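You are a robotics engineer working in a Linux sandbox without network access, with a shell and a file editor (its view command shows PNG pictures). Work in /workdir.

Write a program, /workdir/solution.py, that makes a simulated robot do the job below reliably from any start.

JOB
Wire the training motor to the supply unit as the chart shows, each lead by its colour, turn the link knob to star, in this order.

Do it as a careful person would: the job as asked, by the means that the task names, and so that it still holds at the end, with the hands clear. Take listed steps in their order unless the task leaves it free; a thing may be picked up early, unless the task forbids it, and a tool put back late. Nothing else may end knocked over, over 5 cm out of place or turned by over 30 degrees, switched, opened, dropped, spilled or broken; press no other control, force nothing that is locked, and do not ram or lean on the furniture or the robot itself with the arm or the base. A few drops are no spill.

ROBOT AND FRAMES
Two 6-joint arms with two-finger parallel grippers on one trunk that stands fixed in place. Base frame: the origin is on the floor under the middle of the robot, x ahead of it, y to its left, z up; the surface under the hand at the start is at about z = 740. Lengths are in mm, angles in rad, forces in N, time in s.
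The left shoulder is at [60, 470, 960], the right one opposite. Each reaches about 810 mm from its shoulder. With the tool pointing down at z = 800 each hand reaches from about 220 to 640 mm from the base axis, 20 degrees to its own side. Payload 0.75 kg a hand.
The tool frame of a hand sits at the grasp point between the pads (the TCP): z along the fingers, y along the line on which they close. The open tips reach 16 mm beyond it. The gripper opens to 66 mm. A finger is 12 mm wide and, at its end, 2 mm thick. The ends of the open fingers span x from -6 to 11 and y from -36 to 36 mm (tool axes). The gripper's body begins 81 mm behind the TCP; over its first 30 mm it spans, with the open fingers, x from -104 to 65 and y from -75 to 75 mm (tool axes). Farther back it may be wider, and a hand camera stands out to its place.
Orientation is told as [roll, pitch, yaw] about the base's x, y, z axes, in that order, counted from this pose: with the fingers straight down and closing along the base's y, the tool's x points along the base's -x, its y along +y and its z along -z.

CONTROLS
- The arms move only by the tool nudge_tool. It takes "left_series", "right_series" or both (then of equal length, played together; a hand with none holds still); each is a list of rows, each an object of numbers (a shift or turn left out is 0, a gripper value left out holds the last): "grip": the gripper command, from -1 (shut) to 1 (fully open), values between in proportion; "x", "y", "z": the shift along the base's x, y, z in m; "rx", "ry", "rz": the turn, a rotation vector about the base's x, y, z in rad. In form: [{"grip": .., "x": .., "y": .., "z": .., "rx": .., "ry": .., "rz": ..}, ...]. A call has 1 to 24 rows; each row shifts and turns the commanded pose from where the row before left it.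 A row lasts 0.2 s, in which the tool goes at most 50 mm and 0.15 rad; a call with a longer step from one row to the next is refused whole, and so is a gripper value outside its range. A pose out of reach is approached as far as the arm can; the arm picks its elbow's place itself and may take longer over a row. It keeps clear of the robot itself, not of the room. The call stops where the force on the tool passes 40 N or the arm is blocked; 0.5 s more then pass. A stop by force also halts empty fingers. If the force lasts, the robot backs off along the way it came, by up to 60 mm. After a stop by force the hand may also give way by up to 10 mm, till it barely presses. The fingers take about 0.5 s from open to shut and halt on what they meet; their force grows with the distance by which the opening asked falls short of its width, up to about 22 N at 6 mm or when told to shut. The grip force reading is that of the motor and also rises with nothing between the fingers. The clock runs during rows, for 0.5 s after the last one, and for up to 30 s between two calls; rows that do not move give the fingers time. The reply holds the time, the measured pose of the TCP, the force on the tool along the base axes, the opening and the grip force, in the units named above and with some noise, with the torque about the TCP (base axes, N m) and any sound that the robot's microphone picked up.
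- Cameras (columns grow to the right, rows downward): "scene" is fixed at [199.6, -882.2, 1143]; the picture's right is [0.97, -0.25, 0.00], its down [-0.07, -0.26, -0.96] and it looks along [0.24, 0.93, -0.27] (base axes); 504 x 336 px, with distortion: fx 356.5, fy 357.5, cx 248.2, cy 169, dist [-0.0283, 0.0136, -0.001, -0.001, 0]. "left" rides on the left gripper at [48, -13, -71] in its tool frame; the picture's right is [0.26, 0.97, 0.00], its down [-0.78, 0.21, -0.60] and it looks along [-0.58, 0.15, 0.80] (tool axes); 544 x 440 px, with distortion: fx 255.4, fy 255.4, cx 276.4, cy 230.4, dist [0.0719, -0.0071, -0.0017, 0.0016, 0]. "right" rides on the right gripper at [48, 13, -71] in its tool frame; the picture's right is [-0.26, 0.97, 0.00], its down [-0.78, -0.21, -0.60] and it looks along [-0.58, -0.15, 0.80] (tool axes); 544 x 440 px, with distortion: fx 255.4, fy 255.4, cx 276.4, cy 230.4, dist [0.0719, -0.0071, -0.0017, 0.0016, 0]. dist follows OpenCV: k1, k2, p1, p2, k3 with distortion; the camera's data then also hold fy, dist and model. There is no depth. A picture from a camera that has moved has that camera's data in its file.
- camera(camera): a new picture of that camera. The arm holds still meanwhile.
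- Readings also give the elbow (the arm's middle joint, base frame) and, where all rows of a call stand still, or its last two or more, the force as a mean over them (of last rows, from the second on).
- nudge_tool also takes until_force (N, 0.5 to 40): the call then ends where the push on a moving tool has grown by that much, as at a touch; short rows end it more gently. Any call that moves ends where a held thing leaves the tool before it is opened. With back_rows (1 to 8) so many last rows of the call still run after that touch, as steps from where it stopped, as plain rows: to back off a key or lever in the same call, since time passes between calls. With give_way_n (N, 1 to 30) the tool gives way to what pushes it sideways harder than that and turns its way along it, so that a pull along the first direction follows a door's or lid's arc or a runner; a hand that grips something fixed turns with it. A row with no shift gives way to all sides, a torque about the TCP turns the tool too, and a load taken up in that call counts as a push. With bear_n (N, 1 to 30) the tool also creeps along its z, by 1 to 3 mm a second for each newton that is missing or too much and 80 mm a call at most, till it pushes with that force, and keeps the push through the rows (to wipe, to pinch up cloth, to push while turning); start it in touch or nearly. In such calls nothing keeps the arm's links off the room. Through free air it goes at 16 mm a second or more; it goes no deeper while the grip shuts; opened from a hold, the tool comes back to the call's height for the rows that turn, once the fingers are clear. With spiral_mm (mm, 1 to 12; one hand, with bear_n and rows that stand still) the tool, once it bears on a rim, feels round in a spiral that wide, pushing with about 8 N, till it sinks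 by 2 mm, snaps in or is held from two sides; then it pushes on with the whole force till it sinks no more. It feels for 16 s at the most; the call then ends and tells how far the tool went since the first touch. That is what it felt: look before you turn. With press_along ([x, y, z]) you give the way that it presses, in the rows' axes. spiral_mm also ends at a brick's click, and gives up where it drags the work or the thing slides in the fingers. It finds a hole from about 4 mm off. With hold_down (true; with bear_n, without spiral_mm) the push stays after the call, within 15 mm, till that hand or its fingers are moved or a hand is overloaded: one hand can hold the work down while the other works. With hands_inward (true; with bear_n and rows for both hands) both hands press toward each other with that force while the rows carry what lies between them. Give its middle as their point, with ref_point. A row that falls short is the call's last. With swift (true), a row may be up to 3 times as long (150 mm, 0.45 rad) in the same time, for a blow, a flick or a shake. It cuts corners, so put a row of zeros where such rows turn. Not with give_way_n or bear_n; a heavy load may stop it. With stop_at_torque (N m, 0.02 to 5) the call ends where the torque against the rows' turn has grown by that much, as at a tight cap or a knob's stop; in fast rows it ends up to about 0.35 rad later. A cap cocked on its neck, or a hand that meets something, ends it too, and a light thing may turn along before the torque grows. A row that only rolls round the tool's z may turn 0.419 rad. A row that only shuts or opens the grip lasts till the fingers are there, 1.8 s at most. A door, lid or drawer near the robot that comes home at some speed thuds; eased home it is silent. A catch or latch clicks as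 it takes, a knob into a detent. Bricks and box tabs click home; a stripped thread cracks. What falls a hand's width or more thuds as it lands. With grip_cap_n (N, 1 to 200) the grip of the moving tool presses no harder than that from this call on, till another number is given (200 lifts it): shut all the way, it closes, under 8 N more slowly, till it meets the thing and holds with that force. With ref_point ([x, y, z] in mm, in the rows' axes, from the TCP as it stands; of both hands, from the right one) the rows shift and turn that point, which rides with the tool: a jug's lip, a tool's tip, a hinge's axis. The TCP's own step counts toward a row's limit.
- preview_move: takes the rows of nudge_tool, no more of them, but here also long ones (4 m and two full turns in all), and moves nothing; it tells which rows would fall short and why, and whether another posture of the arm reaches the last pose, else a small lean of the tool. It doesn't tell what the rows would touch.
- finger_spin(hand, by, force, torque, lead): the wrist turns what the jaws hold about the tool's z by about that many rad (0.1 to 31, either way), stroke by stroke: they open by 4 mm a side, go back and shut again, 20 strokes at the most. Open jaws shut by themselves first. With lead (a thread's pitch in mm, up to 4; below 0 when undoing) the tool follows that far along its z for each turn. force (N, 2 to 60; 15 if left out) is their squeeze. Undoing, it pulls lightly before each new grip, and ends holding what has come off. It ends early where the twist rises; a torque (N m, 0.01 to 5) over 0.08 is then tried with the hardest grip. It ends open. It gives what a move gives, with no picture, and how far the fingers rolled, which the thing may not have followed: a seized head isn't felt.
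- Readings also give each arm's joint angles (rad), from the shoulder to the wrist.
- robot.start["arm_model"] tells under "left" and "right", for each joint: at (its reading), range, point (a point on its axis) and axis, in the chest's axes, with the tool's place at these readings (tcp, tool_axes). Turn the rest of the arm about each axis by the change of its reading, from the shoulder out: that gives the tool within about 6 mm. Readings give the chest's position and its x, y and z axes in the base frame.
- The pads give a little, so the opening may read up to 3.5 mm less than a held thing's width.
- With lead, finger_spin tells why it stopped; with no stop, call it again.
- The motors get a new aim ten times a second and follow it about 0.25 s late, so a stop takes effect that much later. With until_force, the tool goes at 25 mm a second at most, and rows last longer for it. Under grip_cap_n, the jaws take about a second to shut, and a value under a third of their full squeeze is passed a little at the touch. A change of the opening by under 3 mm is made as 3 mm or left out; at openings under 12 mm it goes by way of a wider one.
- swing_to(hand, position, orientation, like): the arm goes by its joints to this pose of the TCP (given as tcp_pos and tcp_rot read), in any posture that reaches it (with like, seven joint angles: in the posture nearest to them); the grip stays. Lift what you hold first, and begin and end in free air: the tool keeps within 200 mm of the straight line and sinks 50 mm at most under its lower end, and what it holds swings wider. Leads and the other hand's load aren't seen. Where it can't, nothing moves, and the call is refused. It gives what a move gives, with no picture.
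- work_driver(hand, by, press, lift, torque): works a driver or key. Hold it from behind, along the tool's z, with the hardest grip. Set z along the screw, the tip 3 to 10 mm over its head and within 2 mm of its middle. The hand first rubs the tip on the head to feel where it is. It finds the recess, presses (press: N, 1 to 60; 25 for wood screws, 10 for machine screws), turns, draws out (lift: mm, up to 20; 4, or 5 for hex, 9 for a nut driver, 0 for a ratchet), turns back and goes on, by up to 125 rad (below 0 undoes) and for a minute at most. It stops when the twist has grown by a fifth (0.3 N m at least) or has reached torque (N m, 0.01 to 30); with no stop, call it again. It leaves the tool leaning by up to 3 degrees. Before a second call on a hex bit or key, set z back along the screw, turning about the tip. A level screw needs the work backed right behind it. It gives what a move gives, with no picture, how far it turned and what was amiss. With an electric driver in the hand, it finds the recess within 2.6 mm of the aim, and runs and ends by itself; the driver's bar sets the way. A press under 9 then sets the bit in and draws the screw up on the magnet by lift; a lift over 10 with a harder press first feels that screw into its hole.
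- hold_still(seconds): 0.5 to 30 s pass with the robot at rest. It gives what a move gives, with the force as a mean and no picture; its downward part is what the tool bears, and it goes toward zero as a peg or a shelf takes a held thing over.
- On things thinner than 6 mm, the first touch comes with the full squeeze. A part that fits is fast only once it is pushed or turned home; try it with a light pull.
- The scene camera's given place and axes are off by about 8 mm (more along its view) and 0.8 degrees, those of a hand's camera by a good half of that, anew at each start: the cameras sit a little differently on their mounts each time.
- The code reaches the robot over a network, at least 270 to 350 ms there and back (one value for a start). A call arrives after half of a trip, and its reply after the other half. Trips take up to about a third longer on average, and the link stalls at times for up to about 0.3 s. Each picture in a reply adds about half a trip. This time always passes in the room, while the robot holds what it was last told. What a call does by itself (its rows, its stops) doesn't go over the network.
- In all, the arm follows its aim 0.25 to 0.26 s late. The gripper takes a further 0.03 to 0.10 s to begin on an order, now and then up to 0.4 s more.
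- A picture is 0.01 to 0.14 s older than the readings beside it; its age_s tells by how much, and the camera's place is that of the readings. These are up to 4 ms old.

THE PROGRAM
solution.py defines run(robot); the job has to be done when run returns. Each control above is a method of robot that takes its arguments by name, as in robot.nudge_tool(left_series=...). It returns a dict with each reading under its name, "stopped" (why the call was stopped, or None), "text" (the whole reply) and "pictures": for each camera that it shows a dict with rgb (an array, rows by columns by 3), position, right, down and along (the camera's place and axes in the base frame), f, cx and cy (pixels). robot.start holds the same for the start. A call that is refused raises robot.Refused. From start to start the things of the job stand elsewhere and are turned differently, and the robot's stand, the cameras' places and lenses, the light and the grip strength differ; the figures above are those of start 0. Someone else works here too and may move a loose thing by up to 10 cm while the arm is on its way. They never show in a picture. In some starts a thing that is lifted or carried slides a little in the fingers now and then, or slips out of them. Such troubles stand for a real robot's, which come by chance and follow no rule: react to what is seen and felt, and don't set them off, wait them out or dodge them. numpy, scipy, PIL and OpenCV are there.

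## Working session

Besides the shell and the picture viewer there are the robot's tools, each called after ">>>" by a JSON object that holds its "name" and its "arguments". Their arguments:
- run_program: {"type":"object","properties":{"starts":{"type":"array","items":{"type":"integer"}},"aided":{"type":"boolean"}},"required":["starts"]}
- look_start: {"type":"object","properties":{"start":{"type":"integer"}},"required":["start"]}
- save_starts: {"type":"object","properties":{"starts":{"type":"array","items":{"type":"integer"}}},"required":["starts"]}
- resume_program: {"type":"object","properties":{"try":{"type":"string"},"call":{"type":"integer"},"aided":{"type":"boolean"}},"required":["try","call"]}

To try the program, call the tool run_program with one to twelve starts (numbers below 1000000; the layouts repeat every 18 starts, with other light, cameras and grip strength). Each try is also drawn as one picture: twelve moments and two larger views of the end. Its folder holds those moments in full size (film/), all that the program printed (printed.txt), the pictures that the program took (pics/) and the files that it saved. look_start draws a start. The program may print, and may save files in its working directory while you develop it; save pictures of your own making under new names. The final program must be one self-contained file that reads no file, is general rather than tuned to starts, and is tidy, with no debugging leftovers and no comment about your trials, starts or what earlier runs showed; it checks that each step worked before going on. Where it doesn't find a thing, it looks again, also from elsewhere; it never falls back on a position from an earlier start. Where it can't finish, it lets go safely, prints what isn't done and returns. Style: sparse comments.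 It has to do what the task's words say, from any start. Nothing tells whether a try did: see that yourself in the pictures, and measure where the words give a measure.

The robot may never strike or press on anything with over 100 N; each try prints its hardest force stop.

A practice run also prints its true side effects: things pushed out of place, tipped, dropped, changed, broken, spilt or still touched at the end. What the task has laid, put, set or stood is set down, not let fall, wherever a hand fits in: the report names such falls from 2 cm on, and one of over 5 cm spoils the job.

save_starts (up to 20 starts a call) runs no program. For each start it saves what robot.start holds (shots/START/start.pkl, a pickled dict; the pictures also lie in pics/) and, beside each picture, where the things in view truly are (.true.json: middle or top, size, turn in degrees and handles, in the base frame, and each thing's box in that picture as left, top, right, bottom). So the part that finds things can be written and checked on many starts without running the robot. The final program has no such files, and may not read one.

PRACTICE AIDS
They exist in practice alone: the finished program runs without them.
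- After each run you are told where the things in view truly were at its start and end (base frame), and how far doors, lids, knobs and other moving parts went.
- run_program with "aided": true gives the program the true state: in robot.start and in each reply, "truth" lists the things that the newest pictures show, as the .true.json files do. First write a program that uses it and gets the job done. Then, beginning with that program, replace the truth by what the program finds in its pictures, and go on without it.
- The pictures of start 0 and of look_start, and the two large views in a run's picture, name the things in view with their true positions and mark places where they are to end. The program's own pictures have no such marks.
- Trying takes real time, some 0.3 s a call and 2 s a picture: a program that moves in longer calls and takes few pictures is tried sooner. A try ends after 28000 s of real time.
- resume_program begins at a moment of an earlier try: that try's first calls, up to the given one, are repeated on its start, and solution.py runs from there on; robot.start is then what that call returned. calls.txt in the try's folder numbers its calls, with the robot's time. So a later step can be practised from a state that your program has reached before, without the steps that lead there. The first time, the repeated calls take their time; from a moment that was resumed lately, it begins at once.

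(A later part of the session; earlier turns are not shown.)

```bash
cd /workdir && cat src/d_see.py src/e_plug.py
```

```text
# Colours: judged against the bench mat, since each camera has its own cast and exposure.

COLOURS = ("brown", "black", "grey", "blue", "green")


def ramp(value, low, high):
    return np.clip((value - low) / (high - low), 0, 1)


def mat_tint(views):
    """The mat's red and blue over its green, as this camera sees them."""
    spots = np.array([[x, y, BENCH] for x in range(290, 470, 10) for y in range(-330, 330, 10)], float)
    seen = np.concatenate([v.sample(v.rgb, spots)[v.shows(spots)] for v in views]) + 2.0
    seen = np.log(seen[seen.max(1) <= max(240, np.percentile(seen.max(1), 10))])
    return np.median(seen[:, ::2] - seen[:, 1:2], axis=0)


@functools.lru_cache(maxsize=3)
def colour_maps(view):
    """For each colour, how well each pixel has it, from 0 to 1."""
    rgb = cv2.GaussianBlur(view.rgb.astype(np.float32), (0, 0), 0.7)
    log = np.log(rgb + 6)
    red, blue = (log[..., 2 * k] - log[..., 1] - np.float32(view.chain.tint[k]) for k in (0, 1))
    burnt = ramp(rgb[..., 0], 238, 252)
    mat = ((np.abs(red) < 0.07) & (np.abs(blue) < 0.08) & (rgb[..., 1] > 70)) | (rgb.max(2) > 245)
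    usual = np.median(log[..., 1][mat]) if mat.sum() > 2000 else np.log(200.0)
    near = [cv2.GaussianBlur(a.astype(np.float32), (0, 0), 18) for a in (log[..., 1] * mat, mat)]
    light = log[..., 1] - (near[0] + 0.05 * np.float32(usual)) / (near[1] + 0.05)
    maps = {"blue": ramp(blue - red, 0.42, 0.75) * ramp(blue, 0.2, 0.4),
            "green": ramp(-red, 0.17, 0.4) * ramp(blue, 0.25, 0.1),
            "brown": ramp(red, 0.06, 0.17) * ramp(-light, 0.1, 0.3),
            "red": ramp(red, 0.3, 0.5), "burnt": burnt}
    plain = 1 - np.max([maps[c] for c in ("blue", "green", "brown")], axis=0)
    neutral = ramp(blue - red, 0.05, 0.21)
    maps["black"] = plain * ramp(-light + 0.25 * neutral, 0.72, 0.95)
    maps["grey"] = plain * neutral * (1 - maps["black"]) * (1 - burnt) * (1 - cv2.dilate(maps["blue"], np.ones((5, 5))))
    maps["mat"] = 1 - np.max([maps[c] for c in COLOURS], axis=0)
    return maps


# The two units: each has a row of five sockets with coloured rings on its front.

RING_RADIUS, SOCKET_PITCH, SOCKET_HEIGHT = 10.0, 40.0, 48.0
UNIT_SIZE = np.array([87.0, 216.0, 80.0])
RINGS = {"supply": (None, None, None, "blue", "green"), "motor": ("green", "red", "red", "red", "blue")}


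class Solid:
    """A box that the hands must keep clear of."""

    def __init__(self, centre, axes, size):
        self.centre, self.axes, self.half = centre, axes, np.asarray(size) / 2

    def distance(self, points):
        out = np.abs((points - self.centre) @ self.axes) - self.half
        return np.linalg.norm(np.maximum(out, 0), axis=-1) + np.minimum(out.max(-1), 0)

    def hides(self, view, points):
        eye = (view.place - self.centre) @ self.axes
        ray = (points - view.place) @ self.axes + 1e-9
        a, b = (-self.half - eye) / ray, (self.half - eye) / ray
        enter, leave = np.minimum(a, b).max(-1), np.maximum(a, b).min(-1)
        return (enter < leave) & (enter < 1) & (leave > 0)


class Unit:
    def __init__(self, name, middle, yaw):
        self.name, self.middle, self.yaw = name, np.array(middle, float), yaw

    @property
    def axes(self):
        """Inward, to the left, up."""
        return turn(self.yaw * UP)

    @property
    def sockets(self):
        return self.middle - SOCKET_PITCH * np.arange(-2, 3)[:, None] * self.axes[:, 1]

    def solid(self, margin=0.0):
        offset = [UNIT_SIZE[0] / 2, 0, UNIT_SIZE[2] / 2 - SOCKET_HEIGHT]
        return Solid(self.middle + self.axes @ offset, self.axes, UNIT_SIZE + 2 * margin)


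def nearest_point(places, rays):
    across = np.eye(3) - rays[:, :, None] * rays[:, None]
    return np.linalg.solve(across.sum(0) + 1e-9 * np.eye(3), np.einsum("nij,nj->i", across, places))


def ring_blobs(view):
    """Coloured ellipses, each with the ray to it and the distance at which it has a ring's size."""
    maps, hidden, found = colour_maps(view), view.fingers(2), []
    for colour in ("green", "blue", "red"):
        mask = ((maps[colour] > 0.5) & ~hidden).astype(np.uint8)
        for outline in cv2.findContours(mask, cv2.RETR_EXTERNAL, cv2.CHAIN_APPROX_NONE)[0]:
            if not 16 < len(outline) < 250:
                continue
            filled = cv2.drawContours(np.zeros_like(mask), [outline], 0, 1, cv2.FILLED)
            rays = view.rays(view.straighten(cv2.findNonZero(filled)))
            flat, spread, _ = np.linalg.svd((rays - rays.mean(0)) / np.sqrt(len(rays)), full_matrices=False)
            within = np.linalg.norm(flat[:, :2], axis=1) * np.sqrt(len(rays)) < 2.05
            if within.mean() > 0.97 and spread[1] > 0.3 * spread[0]:
                found.append((colour, view.place, unit(rays.mean(0)), RING_RADIUS / (2 * spread[0])))
    return found


def find_units(views):
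    """The units whose rings the views agree on."""
    blobs = [b for v in views for b in ring_blobs(v)]
    if len(blobs) < 8:
        return {}
    colours, places, rays, ranges = (np.array(a) for a in zip(*blobs))

    def agree(point, colour, within):
        reach = point - places
        ahead = np.sum(reach * rays, 1)
        off = np.linalg.norm(reach - ahead[:, None] * rays, axis=1)
        return (colours == colour) & (off < within) & (np.abs(ahead / ranges - 1) < 0.25)

    rings = {"green": [], "blue": [], "red": []}
    for i, j in itertools.combinations(range(len(blobs)), 2):
        if colours[i] == colours[j] and rays[i] @ rays[j] < 0.98:
            point = nearest_point(places[[i, j]], rays[[i, j]])
            backers = agree(point, colours[i], 3.0)
            if backers[i] and backers[j] and abs(point[2] - BENCH - SOCKET_HEIGHT) < 30:
                point = nearest_point(places[backers], rays[backers])
                if all(np.linalg.norm(point - other) > 2 for other in rings[colours[i]]):
                    rings[colours[i]].append(point)
    units = {}
    for name, row in RINGS.items():
        best = 4
        for (i, first), (j, second) in itertools.combinations([r for r in enumerate(row) if r[1]], 2):
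            for a, b in itertools.product(rings[first], rings[second]):
                step = (a - b) / (j - i)
                if abs(np.linalg.norm(step) - SOCKET_PITCH) > 3 or step[1] < 25 or abs(step[2]) > 3:
                    continue
                trial = Unit(name, a + (i - 2) * step, np.arctan2(-step[0], step[1]))
                votes = sum(agree(s, c, 3.0).sum() for s, c in zip(trial.sockets, row) if c)
                if votes > best:
                    units[name], best = trial, votes
    return units


def sight_ring(view, socket, axes, within=3.5, hidden=None):
    """Where a ring's rim is centred on the plane of its face, or None where it is not plain to see."""
    toward = socket - view.place
    pixel = np.linalg.norm(toward) / view.f[0]
    if unit(toward) @ axes[:, 0] < 0.3 or pixel > 1.5:
        return None
    angles, radii = np.arange(48) * np.pi / 24, np.arange(-4, 4.01, 0.25)
    spokes = np.c_[np.cos(angles), np.sin(angles)]
    image = np.sqrt(cv2.GaussianBlur(view.rgb.astype(np.float32), (0, 0), 0.6))
    shift = np.zeros(2)
    for reach in (within, 1.5):
        points = socket + (shift + spokes[:, None] * (RING_RADIUS + radii)[:, None]) @ axes[:, 1:].T
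        shown = view.shows(points) & (True if hidden is None else ~hidden(points))
        slope = np.gradient(ndimage.gaussian_filter1d(view.sample(image, points), 1.5, axis=1), axis=1)
        strength = np.maximum(slope.sum(2), 0) * ndimage.binary_erosion(shown, np.ones((1, 7)))
        grid = np.arange(-reach, reach + 0.01, 0.25)
        moves = np.array(list(itertools.product(grid, grid)))
        index = np.clip(np.round((moves @ spokes.T + 4) * 4).astype(int), 0, len(radii) - 1)
        move = moves[np.sqrt(strength[np.arange(48), index]).sum(1).argmax()]
        window = np.abs(radii - (spokes @ move)[:, None]) < 1.3
        weight = (strength * window) ** 3
        edge = (weight @ radii) / (weight.sum(1) + 1e-12)
        peak = (strength * window).max(1)
        use = (peak > max(0.12, 0.3 * np.percentile(peak, 85))) & (shown | ~window).all(1)
        for _ in range(2):
            if use.sum() < 16 or np.linalg.eigvalsh(spokes[use].T @ spokes[use])[0] < 4:
                return None
            move = np.linalg.lstsq(spokes[use], edge[use], rcond=None)[0]
            use &= np.abs(edge - spokes @ move) < 0.5
        shift = shift + move
    return socket + axes[:, 1:] @ shift if use.sum() >= 16 else None


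def ring_tracks(units, views):
    """For each socket of each unit, its sightings."""
    tracks = {}
    for box in units.values():
        for k, socket in enumerate(box.sockets):
            seen = [(i, sight_ring(v, socket, box.axes)) for i, v in enumerate(views)]
            tracks[box.name, k] = [(i, views[i].straighten(views[i].project(p))[0]) for i, p in seen if p is not None]
    return tracks


def fit_unit(box, views, tracks):
    """Sets the unit where its rings were sighted; returns how many sightings agree."""
    sightings = [(k, views[i], spot) for k in range(5) for i, spot in tracks[box.name, k]]
    if len(sightings) < 6:
        return 0

    def miss(x):
        sockets = Unit(box.name, x[:3], x[3] / 100).sockets
        local = np.array([(sockets[k] - v.place) @ v.axes for k, v, _ in sightings])
        return (local[:, :2] - local[:, 2:] * [spot for _, _, spot in sightings]).ravel()

    fit = least_squares(miss, np.r_[box.middle, 100 * box.yaw], loss="cauchy", f_scale=0.5)
    box.middle, box.yaw = fit.x[:3], fit.x[3] / 100
    return int((np.linalg.norm(fit.fun.reshape(-1, 2), axis=1) < 1).sum())


# The chart stands behind the supply unit. Its rows of dots run in the order of the sockets.

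def chart_plane(supply, marks):
    """A point on the chart, and its axes to the right and upward."""
    local = (marks - supply.middle) @ supply.axes
    local = local[(local[:, 0] > UNIT_SIZE[0] + 10) & (local[:, 0] < 400) & (np.abs(local[:, 1] - 30) < 160) & (local[:, 2] > 35)]
    if len(local) < 12:
        return None
    terms, chance = np.c_[np.ones(len(local)), local[:, 1:]], np.random.default_rng(0)
    picks = [chance.choice(len(local), 3, replace=False) for _ in range(200)]
    fits = [np.abs(terms @ np.linalg.lstsq(terms[k], local[k, 0], rcond=None)[0] - local[:, 0]) < 2 for k in picks]
    agree = max(fits, key=np.sum)
    depth, skewed, lean = np.linalg.lstsq(terms[agree], local[agree, 0], rcond=None)[0]
    right = supply.axes @ unit([-skewed, -1, 0])
    upward = supply.axes @ [lean, 0, 1]
    return supply.middle + supply.axes @ [depth + 90 * lean, 0, 90], right, unit(upward - right * (upward @ right))


def chart_picture(plane, units, views):
    """The chart seen square on, a pixel to a millimetre, with its paper made white."""
    centre, right, upward = plane
    points = centre + np.arange(-360, 260)[None, :, None] * right - np.arange(-170, 150)[:, None, None] * upward
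    total, count = np.zeros(points.shape), np.zeros(points.shape[:2])
    for view in views:
        toward = centre - view.place
        shown = view.shows(points, 6) & ~np.any([u.solid(4).hides(view, points) for u in units.values()], axis=0)
        if shown.mean() < 0.1 or unit(toward) @ np.cross(upward, right) < 0.5 or np.linalg.norm(toward) > 520:
            continue
        picture = view.sample(view.rgb, points).astype(np.float32) + 1
        paper = np.dstack([ndimage.maximum_filter(ndimage.uniform_filter(c * shown, 5), 45) for c in picture.transpose(2, 0, 1)])
        weight = shown * ramp(-paper.min(2), -262, -245)
        total += weight[..., None] * picture / np.maximum(paper, 1)
        count += weight
    return ((total + 1e-3) / (count[..., None] + 1e-3)).astype(np.float32)


def ink_colour(ink):
    red, green, blue = np.log(ink + 0.02)
    if blue - red > 0.35 and blue > green + 0.15:
        return "blue"
    if green - red > 0.25:
        return "green"
    if red - blue > 0.3:
        return "brown"
    return "black" if green < -0.75 else "grey"


def read_chart(picture):
    """For each colour, the numbers of its sockets on the supply and the motor; None where it isn't legible."""
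    ink = 1 - picture.min(2)
    solid = cv2.morphologyEx(ink, cv2.MORPH_OPEN, cv2.getStructuringElement(cv2.MORPH_ELLIPSE, (11, 11)))
    spots = cv2.GaussianBlur(solid, (0, 0), 4) - cv2.GaussianBlur(solid, (0, 0), 10)
    dots = np.argwhere((spots == ndimage.maximum_filter(spots, 25)) & (spots > 0.04))
    columns, smooth = [], cv2.GaussianBlur(picture, (0, 0), 2)
    for top, bottom in itertools.combinations(dots, 2):
        height, slant = bottom - top
        if 70 < height < 220 and abs(slant) < 0.06 * height:
            apart = np.linalg.norm(np.linspace(top, bottom, 5)[:, None] - dots, axis=2)
            column = dots[apart.argmin(1)]
            colours = [ink_colour(smooth[r, c]) for r, c in column]
            if apart.min(1).max() < 3.5 and set(colours) == set(COLOURS):
                columns.append((top[1], colours))
    if len(columns) != 2:
        return None
    (_, supply), (_, motor) = sorted(columns)
    return {colour: {"supply": supply.index(colour), "motor": motor.index(colour)} for colour in COLOURS}


# Plugs. A plug's own axes: along its pin, to the left, up; its place is the middle of its body.

HALF_BODY, HALF_WIDTH, PIN_TIP, TAIL_END = 16.0, 6.5, 32.0, 28.0
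BODY = np.array([corner * (np.array([HALF_BODY, HALF_WIDTH, HALF_WIDTH]) - 1.1 * (1 - axis))
                 for corner in itertools.product((-1, 1), repeat=3) for axis in np.eye(3)])


def round_part(*sections):
    angles = np.arange(12) * np.pi / 6
    return np.array([[x, r * np.cos(a), r * np.sin(a)] for x, r in sections for a in angles])


TAIL = round_part((-HALF_BODY, 4.4), (-TAIL_END, 2.5))
CORD = round_part((-TAIL_END, 2.5), (-TAIL_END - 10, 4.0))
PIN = round_part((HALF_BODY, 2.0), (PIN_TIP - 1.4, 2.0), (PIN_TIP, 0.9))


def changes(x=(0,), y=(0,), z=(0,), pitch=(0,), yaw=(0,)):
    return np.array(list(itertools.product(x, y, z, (0,), pitch, yaw)), float)


LYING = changes(np.arange(-4, 4.1), np.arange(-2, 2.1), (-2, 0, 2, 5), (-0.12, 0, 0.12), (-0.1, 0, 0.1))
ON_BENCH = (3, 3, 2.5, 0.03, 0.06, 0.15)
STANDING_OUT = changes(x=np.arange(-13, 3.1, 0.5), y=(-1.5, 0, 1.5))
SLIPPED = changes(x=np.arange(-7, 7.1, 0.7), z=np.arange(-7, 4.1), pitch=np.arange(-0.36, 0.37, 0.04))


class Plug:
    def __init__(self, colour, place, axes, score=0.0):
        self.colour, self.place, self.axes, self.score = colour, np.array(place, float), axes, score

    def at(self, local):
        return self.place + np.asarray(local, float) @ self.axes.T

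    def moved(self, change):
        """Shifted and turned in its own axes."""
        return Plug(self.colour, self.at(change[:3]), self.axes @ turn(change[3:]), self.score)

    def solid(self):
        return Solid(self.at([-2, 0, 0]), self.axes, [2 * HALF_BODY + 12, 2 * HALF_WIDTH, 2 * HALF_WIDTH])


class BenchMap:
    """The colours on a patch of the bench, seen from above."""
    CELL = 1.25

    def __init__(self, views, solids, low, high, height):
        self.low, self.height = np.array(low, float), height
        x, y = np.meshgrid(*(np.arange(a, b, self.CELL) for a, b in zip(low, high)), indexing="ij")
        grid, names = np.dstack([x, y, np.full_like(x, height)]), COLOURS + ("mat",)
        total, weight = np.zeros(x.shape + (len(names),), np.float32), np.zeros(x.shape, np.float32)
        for view, rows in itertools.product(views, [slice(k, k + 60) for k in range(0, len(x), 60)]):
            points = grid[rows]
            distance = np.linalg.norm(view.place - points, axis=2)
            steep = (view.place[2] - height) / distance
            shown = view.shows(points) & (steep > 0.5) & (distance < 520)
            for solid in solids:
                shown[shown] = ~solid.hides(view, points[shown])
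            if shown.any():
                seen = view.sample(np.dstack([colour_maps(view)[c] for c in names + ("burnt",)]), points)
                worth = shown * steep ** 4 * (300 / distance) ** 2 * (1 - 0.7 * seen[..., -1])
                total[rows] += worth[..., None] * seen[..., :-1]
                weight[rows] += worth
        self.known = (weight > 0).astype(np.float32)
        self.maps = dict(zip(names, (total / np.maximum(weight, 1e-6)[..., None]).transpose(2, 0, 1)))
        bare = cv2.morphologyEx(np.uint8((self.maps["mat"] > 0.5) | (weight == 0)), cv2.MORPH_OPEN, np.ones((6, 6)))
        patches = ndimage.label(cv2.morphologyEx(bare, cv2.MORPH_CLOSE, np.ones((25, 25))))[0]
        self.on_mat = np.float32(patches == 1 + np.argmax(np.bincount(patches.ravel(), self.known.ravel(), 2)[1:]))

    def value(self, image, points):
        cells = (np.asarray(points)[..., :2] - self.low) / self.CELL
        return ndimage.map_coordinates(image, np.moveaxis(cells, -1, 0), order=1, mode="nearest")

    def plugs(self, colour):
        """Whatever looks like a plug of this colour, the best first."""
        own = self.maps[colour]
        # Glare turns a black plug's flat top grey, but not its round tail.
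        top = own + 0.9 * self.maps["grey"] * (colour == "black")
        core = cv2.GaussianBlur(top, (0, 0), 3.5 / self.CELL)
        around = cv2.blur(self.maps["mat"], (45, 45)) / np.maximum(cv2.blur(self.known, (45, 45)), 0.05)
        peaks = np.argwhere((core == ndimage.maximum_filter(core, 9)) & (core > 0.55) & (around > 0.3))
        parts = [np.array(list(itertools.product(x, y)), float) for x, y in (
            (np.linspace(-14, 14, 8), (-4.5, -1.5, 1.5, 4.5)), (np.linspace(-14, 14, 8), (-12, 12)),
            (np.linspace(-38, -20, 6), (0,)), ((-30, -26, -22, 22, 26, 30), (-7.5, 7.5)), ((40, 43, 46), (-3, 0, 3)),
            ((24, 28), (0,)))]
        weights = (1, -0.6, 0.35, -0.4, -0.3, 0 if colour == "grey" else -0.15)
        yaws = np.arange(72) * np.pi / 36
        frames = turn(yaws[:, None] * UP)
        shifts = np.array(list(itertools.product(np.arange(-8, 8.1, 2), (-1.5, 0, 1.5))))
        found = []
        for peak in sorted(peaks, key=lambda k: -core[tuple(k)])[:25]:
            centre = self.low + peak * self.CELL
            spots = [centre + np.einsum("aij,spj->aspi", frames[:, :2, :2], shifts[:, None] + part) for part in parts]
            score = sum(w * self.value(image, at).mean(2) for w, image, at in zip(weights, [top, top] + 4 * [own], spots))
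            a, s = np.unravel_index(score.argmax(), score.shape)
            found.append(Plug(colour, np.r_[centre + frames[a, :2, :2] @ shifts[s], self.height - 1], frames[a], score.max()))
            plug = found[-1]
            plug.score *= (0.5 + 0.5 * self.cord(plug)) * self.tail_matches(plug) * (1 - 0.7 * self.stripe(plug))
            plug.score *= 0.55 + 0.45 * self.value(self.on_mat, plug.at(BODY)).mean()
        best = []
        for plug in sorted(found, key=lambda p: -p.score):
            if plug.score > 0.5 and all(np.linalg.norm(plug.place - p.place) > 22 for p in best):
                best.append(plug)
        return best

    def stripe(self, plug):
        """How plainly its colour runs straight on past both ends, as that of a line on the bench does, from 0 to 1."""
        angle = np.linspace(-0.1, 0.1, 9)[:, None, None]
        line = np.r_[-75:-37:4, 38:76:4][:, None] * np.dstack([np.cos(angle), np.sin(angle), 0 * angle])
        left, middle, right = (self.value(self.maps[plug.colour], plug.at(line + [0, y, 0])) for y in (-9, 0, 9))
        return float(ramp(np.percentile(middle - np.maximum(left, right), 15, axis=-1).max(), 0.1, 0.35))

    def tail_matches(self, plug):
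        """Tells black from grey by the tail, from 0 to 1."""
        spots = plug.at([[x, y, 0] for x in np.arange(-34, -18, 2) for y in (-1, 1)])
        blacker = np.mean(self.value(self.maps["black"] - self.maps["grey"], spots))
        return float(ramp({"black": blacker, "grey": -blacker}.get(plug.colour, 1), -0.2, 0.1))

    def cord(self, plug):
        """How plainly a thin cord of its colour runs over the mat from the plug's tail, from 0 to 1."""
        run = np.arange(0, 45, 3.0)
        start, first, second = np.array(list(itertools.product(np.linspace(-0.3, 0.3, 7), *[np.linspace(-0.04, 0.04, 9)] * 2))).T
        angle = start[:, None] + first[:, None] * np.minimum(run, 21) + second[:, None] * np.maximum(run - 21, 0)
        along = np.dstack([-np.cos(angle), np.sin(angle), 0 * angle]) @ plug.axes.T
        line, aside = plug.at([-TAIL_END, 0, 0]) + 3 * np.cumsum(along, 1), 7 * np.cross(UP, along)
        own, mat = self.maps[plug.colour], self.maps["mat"]
        beside = np.maximum(*(self.value(own, line + k * aside) for k in (1, -1)))
        on_mat = 0.3 + 0.7 * np.minimum(*(self.value(mat, line + k * aside) for k in (1, -1)))
        seen = self.value(self.known, line)
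        plain = ramp(self.value(own, line) - beside, 0.1, 0.5) * on_mat
        return float(np.max((plain * seen + 0.5 * (1 - seen)).mean(1)))

    def follow_cord(self, plug, steps=24, step=5.0):
        """Places along the plug's cord where it is plain to see: how far from the tail, the place, the heading."""
        own, bends = self.maps[plug.colour], np.linspace(-0.3, 0.3, 9)
        tracks, totals = np.array([[[*plug.at([-TAIL_END, 0, 0])[:2], heading(plug.axes) + np.pi, 0]]]), np.zeros(1)
        for _ in range(steps):
            x, y, angle, _ = np.repeat(tracks[:, -1], len(bends), 0).T
            bend = np.tile(bends, len(tracks))
            along = np.column_stack([np.cos(angle + bend), np.sin(angle + bend)])
            spots, aside = np.column_stack([x, y]) + step * along, 7 * along[:, ::-1] * [-1, 1]
            plain = self.value(own, spots) - np.maximum(self.value(own, spots + aside), self.value(own, spots - aside))
            totals = np.repeat(totals, len(bends)) + plain - 2 * bend ** 2
            best = np.argsort(-totals)[:200]
            ends = np.column_stack([spots, angle + bend, plain])[best, None]
            tracks, totals = np.hstack([tracks[best // len(bends)], ends]), totals[best]
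        track = tracks[0]
        return [(k * step, track[k, :2], track[k - 1:k + 2, 2].mean()) for k in range(3, steps)
                if track[k - 1:k + 2, 3].min() > 0.3 and track[1:k, 3].mean() > 0.2]


def outline(plug, view):
    """Points on the plug's visible edges, in its own axes, with their normals in the picture and their kind."""
    parts = {"body": BODY, "tail": TAIL, "pin": PIN, "cord": CORD}
    pixels = {name: view.project(plug.at(part)).astype(np.float32) for name, part in parts.items()}
    hulls = {name: cv2.convexHull(p, returnPoints=False)[:, 0] for name, p in pixels.items()}
    points, normals, kinds = [], [], []
    for name in ("body", "tail", "pin"):
        others = [pixels[other][hulls[other]] for other in parts if other != name]
        for i, j in zip(hulls[name], np.roll(hulls[name], -1)):
            a, b = pixels[name][i], pixels[name][j]
            n = int(min(np.round(np.linalg.norm(b - a) / 2 + 0.2), 40))
            normal = unit([b[1] - a[1], a[0] - b[0] + 1e-9])
            normal *= np.sign(normal @ (a - pixels[name].mean(0)))
            for share in (np.arange(n) + 0.5) / n:
                if all(cv2.pointPolygonTest(o, tuple(map(float, a + share * (b - a))), True) < -1.5 for o in others):
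                    points.append(parts[name][i] + share * (parts[name][j] - parts[name][i]))
                    normals.append(normal)
                    kinds.append(name)
    return np.array(points), np.array(normals), np.array(kinds)


class EdgeFinder:
    """How well the edges in a picture bear out a plug's outline."""
    OFFSETS = np.arange(-16, 16.01, 0.5)

    def __init__(self, view, colour, solids):
        self.view, self.solids, maps = view, solids, colour_maps(view)
        self.own = maps[colour] + {"black": 0.6 * maps["grey"], "grey": 0.4 * maps["black"]}.get(colour, 0)
        self.foreign = np.max([maps[c] for c in COLOURS if c != colour and {c, colour} != {"black", "grey"}], axis=0)
        self.image = cv2.GaussianBlur(view.rgb.astype(np.float32), (0, 0), 0.6)
        self.free = np.pad(~view.fingers(3)[2:-2, 2:-2], 2).astype(np.float32)

    def profiles(self, plug):
        """For each outline point: edges across it of the right and of any kind, its slopes, whether it counts and is covered."""
        local, normals, kinds = outline(plug, self.view)
        points = plug.at(local)
        keep = self.view.sample(self.free, points) > 0.99
        for solid in self.solids:
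            keep &= ~solid.hides(self.view, points)
        if keep.sum() < 8:
            return (np.zeros((0, len(self.OFFSETS))),) * 2 + (np.zeros((0, 6)), keep[:0], keep[:0])
        local, normals, kinds, pixels = local[keep], normals[keep], kinds[keep], self.view.project(points[keep])
        lines = (pixels[:, None] + self.OFFSETS[:, None] * normals[:, None]).astype(np.float32)
        image, own, foreign, free = (cv2.remap(a, lines[..., 0], lines[..., 1], cv2.INTER_LINEAR)
                                     for a in (self.image, self.own, self.foreign, self.free))
        covered = (foreign - own)[:, (self.OFFSETS < 0) & (self.OFFSETS > -3)].mean(1) > 0.3
        slope = np.linalg.norm(ndimage.gaussian_filter1d(image, 1.2, axis=1, order=1), axis=2) * (free > 0.99)
        level = np.sqrt(image.mean((1, 2)))[:, None]
        own = np.pad(ndimage.uniform_filter1d(own, 4, axis=1), ((0, 0), (4, 4)), mode="edge")
        inner, outer, edge = own[:, :-8], own[:, 8:], slope / (slope + 0.9 * level + 1e-6)
        fitting = np.where(kinds[:, None] == "pin", 0.7 * (1 - 0.8 * outer), 0.1 + 0.2 * inner + 0.7 * ramp(inner - outer, 0, 0.7))
        moves = [self.view.project(plug.moved(d).at(local)) - pixels for d in 1e-3 * np.eye(6)]
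        return fitting * edge, edge * ramp(inner, 0.1, 0.5), np.einsum("kni,ni->nk", moves, normals) / 1e-3, kinds != "pin", covered


def fit_plug(plug, views, spread, solids=(), search=None):
    """The pose near the given one that fits the pictures; its score is the share of the outline that is borne out."""
    finders, start, change = [EdgeFinder(v, plug.colour, solids) for v in views], plug, np.zeros(6)
    offsets, prior = EdgeFinder.OFFSETS, np.diag(np.array(spread, float) ** -2)
    for window in (None,) * 2 * (search is not None) + (3.0, 2.0, 1.5, 1.2, 1.2):
        strength, plain, J, counts, covered = (np.concatenate(a) for a in zip(*(f.profiles(plug) for f in finders)))
        if len(J) < 25:
            return Plug(plug.colour, start.place, start.axes)
        if window is None:
            index = np.clip(np.round(2 * ((search - change) @ J.T - offsets[0])).astype(int), 0, len(offsets) - 1)
            gain = ndimage.gaussian_filter1d(strength, 1.5, axis=1)[np.arange(len(J)), index].sum(1)
            change = search[np.argmax(gain - 0.25 * np.sum(search ** 2 * np.diag(prior), 1))]
        else:
            near = strength * np.exp(-0.5 * (offsets / window) ** 2)
            peak = offsets[near.argmax(1)]
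            weight = (strength * (np.abs(offsets - peak[:, None]) <= 1.5)) ** 4
            miss, sure = weight @ offsets / (weight.sum(1) + 1e-12), near.max(1)
            weight = sure / (1 + (miss / (0.6 * window)) ** 2)
            change = change + np.linalg.solve((J.T * weight) @ J + prior, (J.T * weight) @ miss - prior @ change)
        plug = start.moved(change)
    borne = (plain[np.arange(len(J)), near.argmax(1)] > 0.2) & (np.abs(miss) < 1.5)
    plug.score = float(np.sum(borne & counts & ~covered) / max(np.sum(counts & ~covered), 0.7 * counts.sum(), 1))
    return plug
```

```bash
cd /workdir && cat src/f_site.py src/h_knob.py; cat devhead.py devtail.py build.py exp_s.py summ.py
```

```text
# The bench: what stands and lies where, and how the hands get about on it.

# Poses for the left hand, mirrored for the right: x, y, z, roll, pitch, yaw.
BENCH_VIEWS = [(320, 380, 1000, 0.0, 0.1, 0.0), (450, 350, 1000, 0.0, 0.05, 0.2), (470, 170, 990, -0.2, 0.05, -0.1),
               (380, 100, 1000, -0.15, -0.1, 0.0), (300, 120, 1000, 0.0, 0.1, 0.2)]
UNIT_VIEWS = [(400, 40, 930, -0.4, 0.1, 1.1), (400, 80, 885, -0.45, -0.3, 0.0), (330, 60, 890, -0.2, -0.55, -0.3),
              (330, 200, 890, 0.1, -0.55, -0.2), (380, 320, 885, 0.2, -0.35, -0.6), (410, 350, 950, 0.0, -0.35, -1.2)]
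SPARE_VIEWS = [(360, 260, 1050, 0.0, -0.45, -0.2), (360, 120, 1060, -0.2, -0.4, 0.2), (300, 30, 960, -0.3, -0.45, 0.0),
               (340, 300, 940, 0.2, -0.5, 0.2)]
REST = (300, 430, 1020, 0.0, 0.0, 0.0)
FINGERTIP = np.array([2.25, 0.0, 16.0])
SIGHT = unit([-0.24, 0.0, 0.97])


def leaning(arm, p, angle):
    """A turn that leans the hand back toward its shoulder."""
    return turn(angle * unit(np.cross(UP, arm.chain.points[1] - p)))


class Site:
    def __init__(self, robot):
        self.arms = [Arm(robot, hand) for hand in HANDS]
        self.units, self.wiring, self.loose, self.seated, self.not_there = {}, None, [], {}, []
        self.slope = np.array([0.0, 0.0, BENCH])

    def bench(self, p):
        return self.slope @ [p[0], p[1], 1]

    def solids(self, margin=0.0, but=None):
        solids = [box.solid(margin) for box in self.units.values()]
        if "motor" in self.units:
            box = self.units["motor"]
            solids += [Solid(box.middle + box.axes @ centre, box.axes, size) for centre, size in
                       (([55, 0, 43], [40, 40, 22]), ([145, 0, 8], [110, 150, 112]))]
        return solids + [plug.solid() for plug in self.seated.values() if plug is not but]

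    def clearance(self, p, R, opening, solids, held=None):
        shape = hand_shape(round(opening))
        if held is not None:
            shape = np.vstack([shape, held.at(BODY), held.at(PIN[-12:])])
        points = p + shape @ R.T
        return min([s.distance(points).min() for s in solids if s.distance(p) < 220], default=99.0)

    def travel(self, arm, p, R):
        """Up, across and down, by the lowest way that is clear."""
        for other in self.arms:
            if other is not arm and other.busy:
                self.rest(other)
        arm.busy = True
        solids, held, (p0, R0) = self.solids(), arm.held, arm.pose
        ends = [(p0, R0), (np.asarray(p, float), R)]
        room = min(6.0, *(self.clearance(a, b, arm.opening, solids, held) - 1 for a, b in ends))
        short = bool(np.linalg.norm(p - p0) < 40 and np.linalg.norm(turn_between(R0, R)) < 0.3)
        for height in (0,) * short + (90, 125, 160, 210):
            tops = [(arm.pulled_in(np.r_[a[:2], max(a[2], self.bench(a) + height)], b), b) for a, b in ends]
            rise = arm.line([tops[0]], 45, slow=False) if np.linalg.norm(tops[0][0] - p0) > 2 else []
            across = arm.sweep((rise or [arm.q])[-1], arm.posture(*tops[1])) if height else []
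            path = rise + across + arm.line([ends[1]], 30, start=(rise + across or [arm.q])[-1])
            if all(self.clearance(*arm.chain.true_pose(q), arm.opening, solids, held) > room for q in path):
                if arm.follow(path):
                    raise Trouble(f"the {arm.hand} hand met something on its way")
                return
        raise Trouble(f"the {arm.hand} hand has no clear way")

    def visit(self, arm, pose):
        x, y, z, roll, pitch, yaw = pose
        self.travel(arm, np.array([x, y * arm.side, z], float), attitude(roll * arm.side, pitch, yaw * arm.side))

    def rest(self, arm):
        self.visit(arm, REST)
        arm.busy = False

    def look_around(self, arm, poses):
        views = []
        for pose in poses:
            self.visit(arm, pose)
            arm.grip(FULL_OPENING)
            views.append(arm.look())
            keep("survey", views[-1])  #D
        return views

    def look_down(self, arm, target, yaw, distance=210.0, pitch=0.0):
        """A picture with the target in the part that the fingers leave free."""
        options = itertools.product(np.radians(np.arange(0, 41, 5)), 0.6 * np.arange(4, -5, -1))
        for lean, twist in sorted(options, key=lambda option: option[0] + 0.15 * option[1] ** 2):
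            R = leaning(arm, target, lean) @ attitude(0, pitch, yaw + twist)
            p = target - R @ (arm.chain.mount[0] + distance * SIGHT)
            if arm.reaches(p, R) and self.clearance(p, R, FULL_OPENING, self.solids()) > 8:
                self.travel(arm, p, R)
                arm.grip(FULL_OPENING)
                return arm.look()
        raise Trouble(f"the {arm.hand} hand cannot look at {np.round(target)}")

    def survey(self):
        """Calibrates the arms, and finds the units, the wiring and the plugs."""
        chains = [arm.chain for arm in self.arms]
        for arm in self.arms:
            self.rest(arm)
        views = [v for arm in self.arms for v in self.look_around(arm, BENCH_VIEWS + UNIT_VIEWS)]
        for attempt in range(2):
            support, marks = calibrate(chains, views)
            note("support", support)  #D
            for chain in chains:
                chain.tint = mat_tint([v for v in views if v.chain is chain])
            colour_maps.cache_clear()
            self.units = find_units(views)
            if len(self.units) == 2:
                plane = chart_plane(self.units["supply"], marks)
                self.wiring = plane and read_chart(chart_picture(plane, self.units, views))
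            borne = [sum(n >= 15 for n, v in zip(support, views) if v.chain is chain) for chain in chains]
            note("units", list(self.units), self.wiring, borne)  #D
            if self.wiring and min(borne) >= 4 or attempt:
                break
            views += [v for arm in self.arms for v in self.look_around(arm, SPARE_VIEWS)]
        if not self.wiring:
            raise Trouble("the chart cannot be read" if len(self.units) == 2 else "the units were not found")
        tracks = ring_tracks(self.units, views)
        for box in self.units.values():
            fit_unit(box, views, tracks)
        self.slope[2] = np.mean([box.middle[2] for box in self.units.values()]) - SOCKET_HEIGHT
        for arm, name in zip(self.arms[::-1], ("motor", "supply")):
            views += self.look_at_sockets(arm, self.units[name])
        tracks = ring_tracks(self.units, views)
        calibrate(chains, views, [t for t in tracks.values() if len(t) > 2])
        for box in self.units.values():
            fit_unit(box, views, tracks)
            note(box.name, box.middle, np.degrees(box.yaw), [len(tracks[box.name, k]) for k in range(5)])  #D
        LOG["err"] = {a.hand: a.chain.error.copy() for a in self.arms}  #D
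        self.find_loose(views)
        points = [p.place - HALF_WIDTH * UP for p in self.loose]
        points = np.array(points + [s - SOCKET_HEIGHT * UP for box in self.units.values() for s in box.sockets[::2]])
        terms = np.c_[points[:, :2], np.ones(len(points))]
        self.slope = least_squares(lambda x: np.r_[terms @ x - points[:, 2], 100 * x[:2]], self.slope, loss="cauchy").x
        note("bench", self.slope * [1e3, 1e3, 1], terms @ self.slope - points[:, 2])  #D

    def look_at_sockets(self, arm, box):
        views = []
        for socket in box.sockets[::2]:
            for lean in np.radians(np.arange(0, 36, 5)):
                R = leaning(arm, socket, lean) @ attitude(0, -0.3, box.yaw)
                p = socket + box.axes @ [-75, 0, 25]
                if arm.reaches(p, R) and self.clearance(p, R, arm.opening, self.solids()) > 15:
                    self.travel(arm, p, R)
                    views.append(arm.look())
                    keep("sockets", views[-1])  #D
                    break
        return views

    def plugs_in(self, views, bench_map, colour, expected=None):
        """The plugs of a colour on a map whose outlines the best of the pictures bear out."""
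        found, solids = [], self.solids()
        for guess in bench_map.plugs(colour)[:6] + ([Plug(colour, expected.place, expected.axes)] if expected else []):
            guess.place[2] = self.bench(guess.place) + HALF_WIDTH
            near = [v for v in views if v.shows(guess.at(BODY)).all() and unit(v.place - guess.place)[2] > 0.6]
            near = sorted(near, key=lambda v: np.linalg.norm(v.place - guess.place))[:3]
            if near:
                plug = fit_plug(guess, near, ON_BENCH, solids, LYING)
                LOG["cands"].append((len(LOG["calls"]), colour, plug.place, guess.score, plug.score, len(near)))  #D
                if plug.score > (0.62 if guess.score else 0.9) and all(np.linalg.norm(plug.place - p.place) > 22 for p in found):
                    doubts = sum(p.colour == colour and np.linalg.norm(p.place - plug.place) < 20 for p in self.not_there)
                    found.append(Plug(colour, plug.place, plug.axes, plug.score + 0.5 * guess.score - 0.2 * doubts))
        return sorted(found, key=lambda p: -p.score)

    def find_loose(self, views):
        bench_map = BenchMap(views, self.solids(4), (190, -560), (640, 560), self.bench([400, 0]) + 7.5)
        self.loose = [plug for colour in COLOURS if self.open_sockets(colour)
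                      for plug in self.plugs_in(views, bench_map, colour)[:len(self.open_sockets(colour))]]
        note("loose", *[f"{p.colour}{p.place[:2].astype(int)}{p.score:.2f}" for p in self.loose])  #D

    def scan(self, spare=False):
        arms = sorted(self.arms, key=lambda arm: not arm.busy)
        self.find_loose([v for arm in arms for v in self.look_around(arm, BENCH_VIEWS + UNIT_VIEWS[1:5] * spare)])

    def open_sockets(self, colour):
        return [name for name in RINGS if (name, colour) not in self.seated]


# The link knob on top of the motor's unit: a bar on a dome, with a white stripe toward its tip.

KNOB, STAR = np.array([51.5, 0.0, 32.0]), -np.pi / 4
KNOB_PARTS = [(round_part((0, 14.5), (6, 13.5), (11, 7))[:, ::-1], 1),
              (np.array(list(itertools.product((-16, 16.5), (-4.6, 4.6), (3, 22)))), 1),
              (np.array(list(itertools.product((6.5, 16), (-1.2, 1.2), (22,)))), -3)]


def find_knob(view, box):
    """The knob's pivot and the heading of its stripe; None where it is not plain to see."""
    pivot, grey = box.middle + box.axes @ KNOB, view.rgb.astype(np.float32).mean(2)
    panel = np.median(view.sample(grey, pivot + np.array(list(itertools.product((-25, -20, 0), (-30, 30), (0,)))) @ box.axes.T))
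    corner = np.clip(np.round(view.project(pivot + 11 * UP)).astype(int) - 75, 0, None)
    dark = ((ramp(grey / panel, 0.8, 0.45) - 0.5) * ~view.fingers(2))[corner[1]:corner[1] + 150, corner[0]:corner[0] + 150]
    if min(dark.shape) < 100:
        return None
    dark = cv2.resize(dark.astype(np.float32), None, fx=2, fy=2)

    def painted(x):
        mask = np.zeros(dark.shape, np.float32)
        for part, value in KNOB_PARTS:
            pixels = 2 * (view.project(pivot + [x[0], x[1], 0] + part @ turn(x[2] / 12 * UP).T) - corner) + 0.5
            cv2.fillConvexPoly(mask, cv2.convexHull(np.round(8 * pixels).astype(np.int32)), value, shift=3)
        return mask

    def best(options):
        return max(options, key=lambda x: np.sum(painted(x) * dark))

    x = best(np.array(list(itertools.product((-2, 0, 2), (-2, 0, 2), 12 * (box.yaw + np.radians(np.arange(-180, 180, 9)))))))
    for step in (1, 1, 1, 0.5, 0.5, 0.25, 0.25):
        x = best(x + step * np.array(list(itertools.product((0, -1, 1), repeat=3))))
    mask = painted(x)
    note("knob", x[:2], np.degrees(x[2] / 12), dark[mask > 0].mean(), dark[mask < 0].mean())  #D
    if dark[mask > 0].mean() < 0.2 or dark[mask < 0].mean() > 0.1:
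        return None
    return pivot + [x[0], x[1], 0], x[2] / 12


def turn_knob(site):
    """Pinches the bar and turns it till its stripe is seen to point at star; returns whether it does."""
    box = site.units["motor"]
    top = box.middle + box.axes @ KNOB + 22 * UP
    arm, goal = min(site.arms, key=lambda arm: np.linalg.norm(arm.chain.points[1] - top)), box.yaw + STAR
    for attempt in range(7):
        view = site.look_down(arm, top, box.yaw + (0, 0.3, -0.3)[attempt % 3], 150)
        keep("knob", view)  #D
        found = find_knob(view, box)
        if found is None:
            continue
        pivot, pointing = found
        note("  truth", [t["now"] for t in arm.reply.get("truth", []) if "now" in t])  #D
        if abs(pointing - goal) < np.radians(7):
            return True
        if attempt == 6:
            break
        for lean in np.radians(np.arange(0, 46, 2)):
            down, poses = leaning(arm, pivot, lean) @ -UP, []
            for angle in np.linspace(pointing, goal + np.sign(goal - pointing) * np.radians(3 + 2 * attempt), 7):
                across = unit(np.cross([np.cos(angle), np.sin(angle), 0], down))
                R = np.column_stack([np.cross(across, down), across, down])
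                poses.append((pivot + 14.5 * UP - R @ FINGERTIP, R))
            if all(arm.reaches(p, R) for p, R in poses):
                break
        p, R = poses[0]
        arm.grip(22)
        site.travel(arm, p - 26 * down, R)
        for back in (12, 5, 0):
            arm.move(p - back * down, R)
        arm.grip(0)
        note("  pinch", np.degrees(lean), arm.pose[0] - p, arm.opening, arm.force)  #D
        if 6 < arm.opening < 14:
            arm.move(*poses[-1], via=poses[1:-1])
        note("  turned", arm.pose[0] - poses[-1][0], arm.opening, arm.force, arm.reply[arm.hand + "_moment"], arm.heard, [t["now"] for t in arm.reply.get("truth", []) if "now" in t])  #D
        site.let_go(arm)
    return False


def run(robot):
    job, wired, starred = Job(robot), False, False
    try:
        job.survey()
        wired = job.wire()
        starred = wired and turn_knob(job)
    except (Trouble, robot.Refused) as trouble:
        print(f"Stopped: {trouble}")
    job.recover()
    for arm in job.arms:
        try:
            if arm.busy:
                job.rest(arm)
        except (Trouble, robot.Refused) as trouble:
            print(f"The {arm.hand} hand is not back at rest: {trouble}")
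    for name, colour in itertools.product(RINGS, COLOURS):
        if (name, colour) not in job.seated or job.standing_out.get((name, colour)):
            print(f"Not done: the {colour} lead is not home in the {name}'s socket.")
    print("Done: the motor is wired and the knob is at star." if starred else "Not done: the knob is not at star.")

import pickle, time
LOG = dict(views=[], calls=[], notes=[])
_TXT = open("log.txt", "w"); _RGB = open("rgb.bin", "wb"); LOG["npics"] = 0
np.set_printoptions(precision=2, suppress=True, linewidth=220)
def note(*a):
    _TXT.write(f"[{len(LOG['calls'])}] " + " ".join(str(round(float(x), 2)) if isinstance(x, (float, np.floating)) else str(x) for x in a) + "\n"); _TXT.flush()
    if a[0] == "TROUBLE":
        LOG["troubles"] = LOG.get("troubles", 0) + 1
        if LOG["troubles"] > 9: raise RuntimeError("too many troubles")
    if LOG.get("break") == len(LOG["calls"]): LOG["break"] = None; raise Resumed
class Resumed(BaseException): pass
def keep(tag, view, **info):
    LOG["views"].append(dict(tag=tag, call=len(LOG["calls"]), rgb=LOG["npics"] - 1, f=view.f, centre=view.centre, dist=view.dist, q=view.q, opening=view.opening,
        hand="left" if view.chain.points[0][1] > 0 else "right", error=view.chain.error.copy(), **info))
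    note("view", len(LOG["views"]) - 1, tag)
class Recorder:
    def __init__(self, robot):
        self.queue = []; self._r = robot; self.start = robot.start; self.Refused = robot.Refused; LOG["start"] = dict(robot.start)
    def __getattr__(self, name):
        f = getattr(self._r, name)
        def g(**k):
            if self.queue:
                n, _, o = self.queue.pop(0); assert n == name, (n, name, len(LOG["calls"]))
            else: o = f(**k)
            rec = {a: b for a, b in o.items() if a != "pictures"}
            if name == "camera":
                h = k["camera"]; _RGB.write(np.ascontiguousarray(o["pictures"][h]["rgb"], np.uint8).tobytes()); _RGB.flush()
                rec["pictures"] = {h: {**o["pictures"][h], "rgb": LOG["npics"]}}; LOG["npics"] += 1
            LOG["calls"].append((name, k, pickle.dumps(rec)))
            if len(LOG["calls"]) % 60 == 0: dump()
            return o
        return g
def dump():
    pickle.dump(LOG, open("log.pkl", "wb"))
def truth(arm, plug):
    t = [np.array(x["centre"]) for x in arm.reply.get("truth", []) if x["name"] == plug.colour + " plug"]
    if not t: return ""
    c = plug.at([8, 0, 0]); t = min(t, key=lambda x: np.linalg.norm(x - c))
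    return f"T{t.astype(int)} e{np.round(c - t, 1)}"
LOG["cands"] = []; LOG["states"] = {}
def state(job, plug):
    P = lambda p: (p.colour, p.place.copy(), p.axes.copy(), p.score)
    LOG["states"][len(LOG["calls"])] = dict(arms=[dict(error=a.chain.error.copy(), tint=a.chain.tint, play=a.play.copy(), asked=a.asked, busy=a.busy, q=a.q.copy(), opening=a.opening) for a in job.arms],
        units={n: (u.middle.copy(), u.yaw) for n, u in job.units.items()}, wiring=job.wiring, slope=job.slope.copy(), loose=[P(p) for p in job.loose], seated={k: P(p) for k, p in job.seated.items()},
        fails={c: list(v) for c, v in job.failures.items()}, tries={c: n - (c == plug.colour) for c, n in job.tries.items()}, not_there=[P(p) for p in job.not_there], standing_out=dict(job.standing_out))
def restore(robot, run, upto):
    D = pickle.load(open(f"/workdir/runs/{run}/log.pkl", "rb")); call = max(c for c in D["states"] if c <= upto); S = D["states"][call]
    LOG["calls"][:] = D["calls"][:call]; D["calls"] = [(n, k, pickle.loads(o) if isinstance(o, bytes) else o) for n, k, o in D["calls"]]; robot.queue = D["calls"][call:upto]; LOG["states"] = {c: s for c, s in D["states"].items() if c <= upto}
    robot.start = LOG["start"] = D["start"]; LOG["truth"] = D["truth"]; job = Job(robot)
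    for a, s in zip(job.arms, S["arms"]):
        a.chain.error, a.chain.tint, a.play, a.asked, a.busy, a.q, a.opening = (s[k] for k in ("error", "tint", "play", "asked", "busy", "q", "opening"))
    job.units = {n: Unit(n, *u) for n, u in S["units"].items()}; job.wiring, job.slope = S["wiring"], S["slope"]
    job.loose = [Plug(*p) for p in S["loose"]]; job.seated = {k: Plug(*p) for k, p in S["seated"].items()}
    job.failures.update(S.get("fails", {})); job.tries.update(S.get("tries", {})); job.not_there = [Plug(*p) for p in S.get("not_there", [])]; job.standing_out = S.get("standing_out", {})
    for _, _, o in robot.queue:
        for p in o.get("pictures", {}).values():
            if isinstance(p["rgb"], int): p["rgb"] = np.array(np.memmap(f"/workdir/runs/{run}/rgb.bin", np.uint8, "r").reshape(-1, 440, 544, 3)[p["rgb"]])
    return job
def replay(robot, run, upto):
    job = restore(robot, run, upto); LOG["break"] = upto
    try: job.connect(*job.next_task())
    except Resumed: pass
    return job
def pose_truth(arm, colour, near):
    P = [t for t in arm.reply.get("truth", []) if t["name"] == colour + " plug" and np.linalg.norm(t["centre"] - near) < 60]
    return " ".join(f"T{np.array(t['centre']).astype(int)} t{t['tilt']:.0f}" for t in P)
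_run = run
def run(robot):
    robot = Recorder(robot)
    LOG["truth"] = robot.start.get("truth")
    try: _run(robot)
    except Exception:
        import traceback; note("CRASH", traceback.format_exc()); print("CRASH")
    finally: dump()
import glob,sys,re
src=''.join(open(f).read() for f in sorted(glob.glob('/workdir/src/*.py')))
if 'final' in sys.argv: src=''.join(l for l in src.splitlines(True) if not l.rstrip().endswith('#D'))
else: src+=open('/workdir/devhead.py').read()+''.join(open(f).read() for f in sys.argv[1:])+open('/workdir/devtail.py').read()
compile(src,'solution.py','exec'); open('/workdir/solution.py','w').write(src); print(src.count('\n'),'lines')

def run(robot):
    job = replay(robot, "021_start16", 109); arm = job.arms[0]; name = "supply"
    tip = arm.held.at([PIN_TIP, 0, 0]); axes = job.units[name].axes; s = job.socket(name, arm.held.colour)
    def rep(t): note(t, arm.reply["time_s"], arm.pose[0] + arm.pose[1] @ tip - s, arm.force, arm.heard, pose_truth(arm, arm.held.colour, s), [l for l in arm.reply["text"].splitlines() if not l.startswith(("left_", "right_", "chest", "time", "left joints"))])
    way = [float(x) for x in axes[:, 0]]; R = arm.pose[1]
    rep("start")
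    arm.nudge([{"x": 0.0}] * 2, press_along=way, bear_n=9, spiral_mm=5); rep("spiral")
    arm.nudge([{"x": 0.0}] * 3); rep("still")
    arm.nudge([{"x": 0.004}] * 4, until_force=0.5); rep("until")
    arm.nudge([{"x": 0.0}] * 3); rep("still")
    job.push_home(arm, name, R); rep("pushed")
    job.leave_plug(arm, name)
import sys,glob,re
for d in sorted(glob.glob(f'/workdir/runs/{sys.argv[1]}_*'),key=lambda d:int(d.split('start')[1])):
    L=open(d+'/log.txt').read().splitlines(); n=lambda k:sum(k in l for l in L)
    snaps=[re.search(r'push (\S+ \S+ \S+)',l).group(1).replace(' 0','').replace(' ','/') for l in L if ' push ' in l and 'snap' in l]
    print(d.split('_')[-1],'tasks',n('] TASK'),'seated',n('SEATED'),'scans',n('] loose'),'put',n('put down'),'snaps',' '.join(snaps))
    for l in L:
        if re.search('TROUBLE|MISSED|NOSNAP|RESEAT|CRASH|Error',l) or 'STOP' in l and '-s' in sys.argv: print('    ',l[:130])
```

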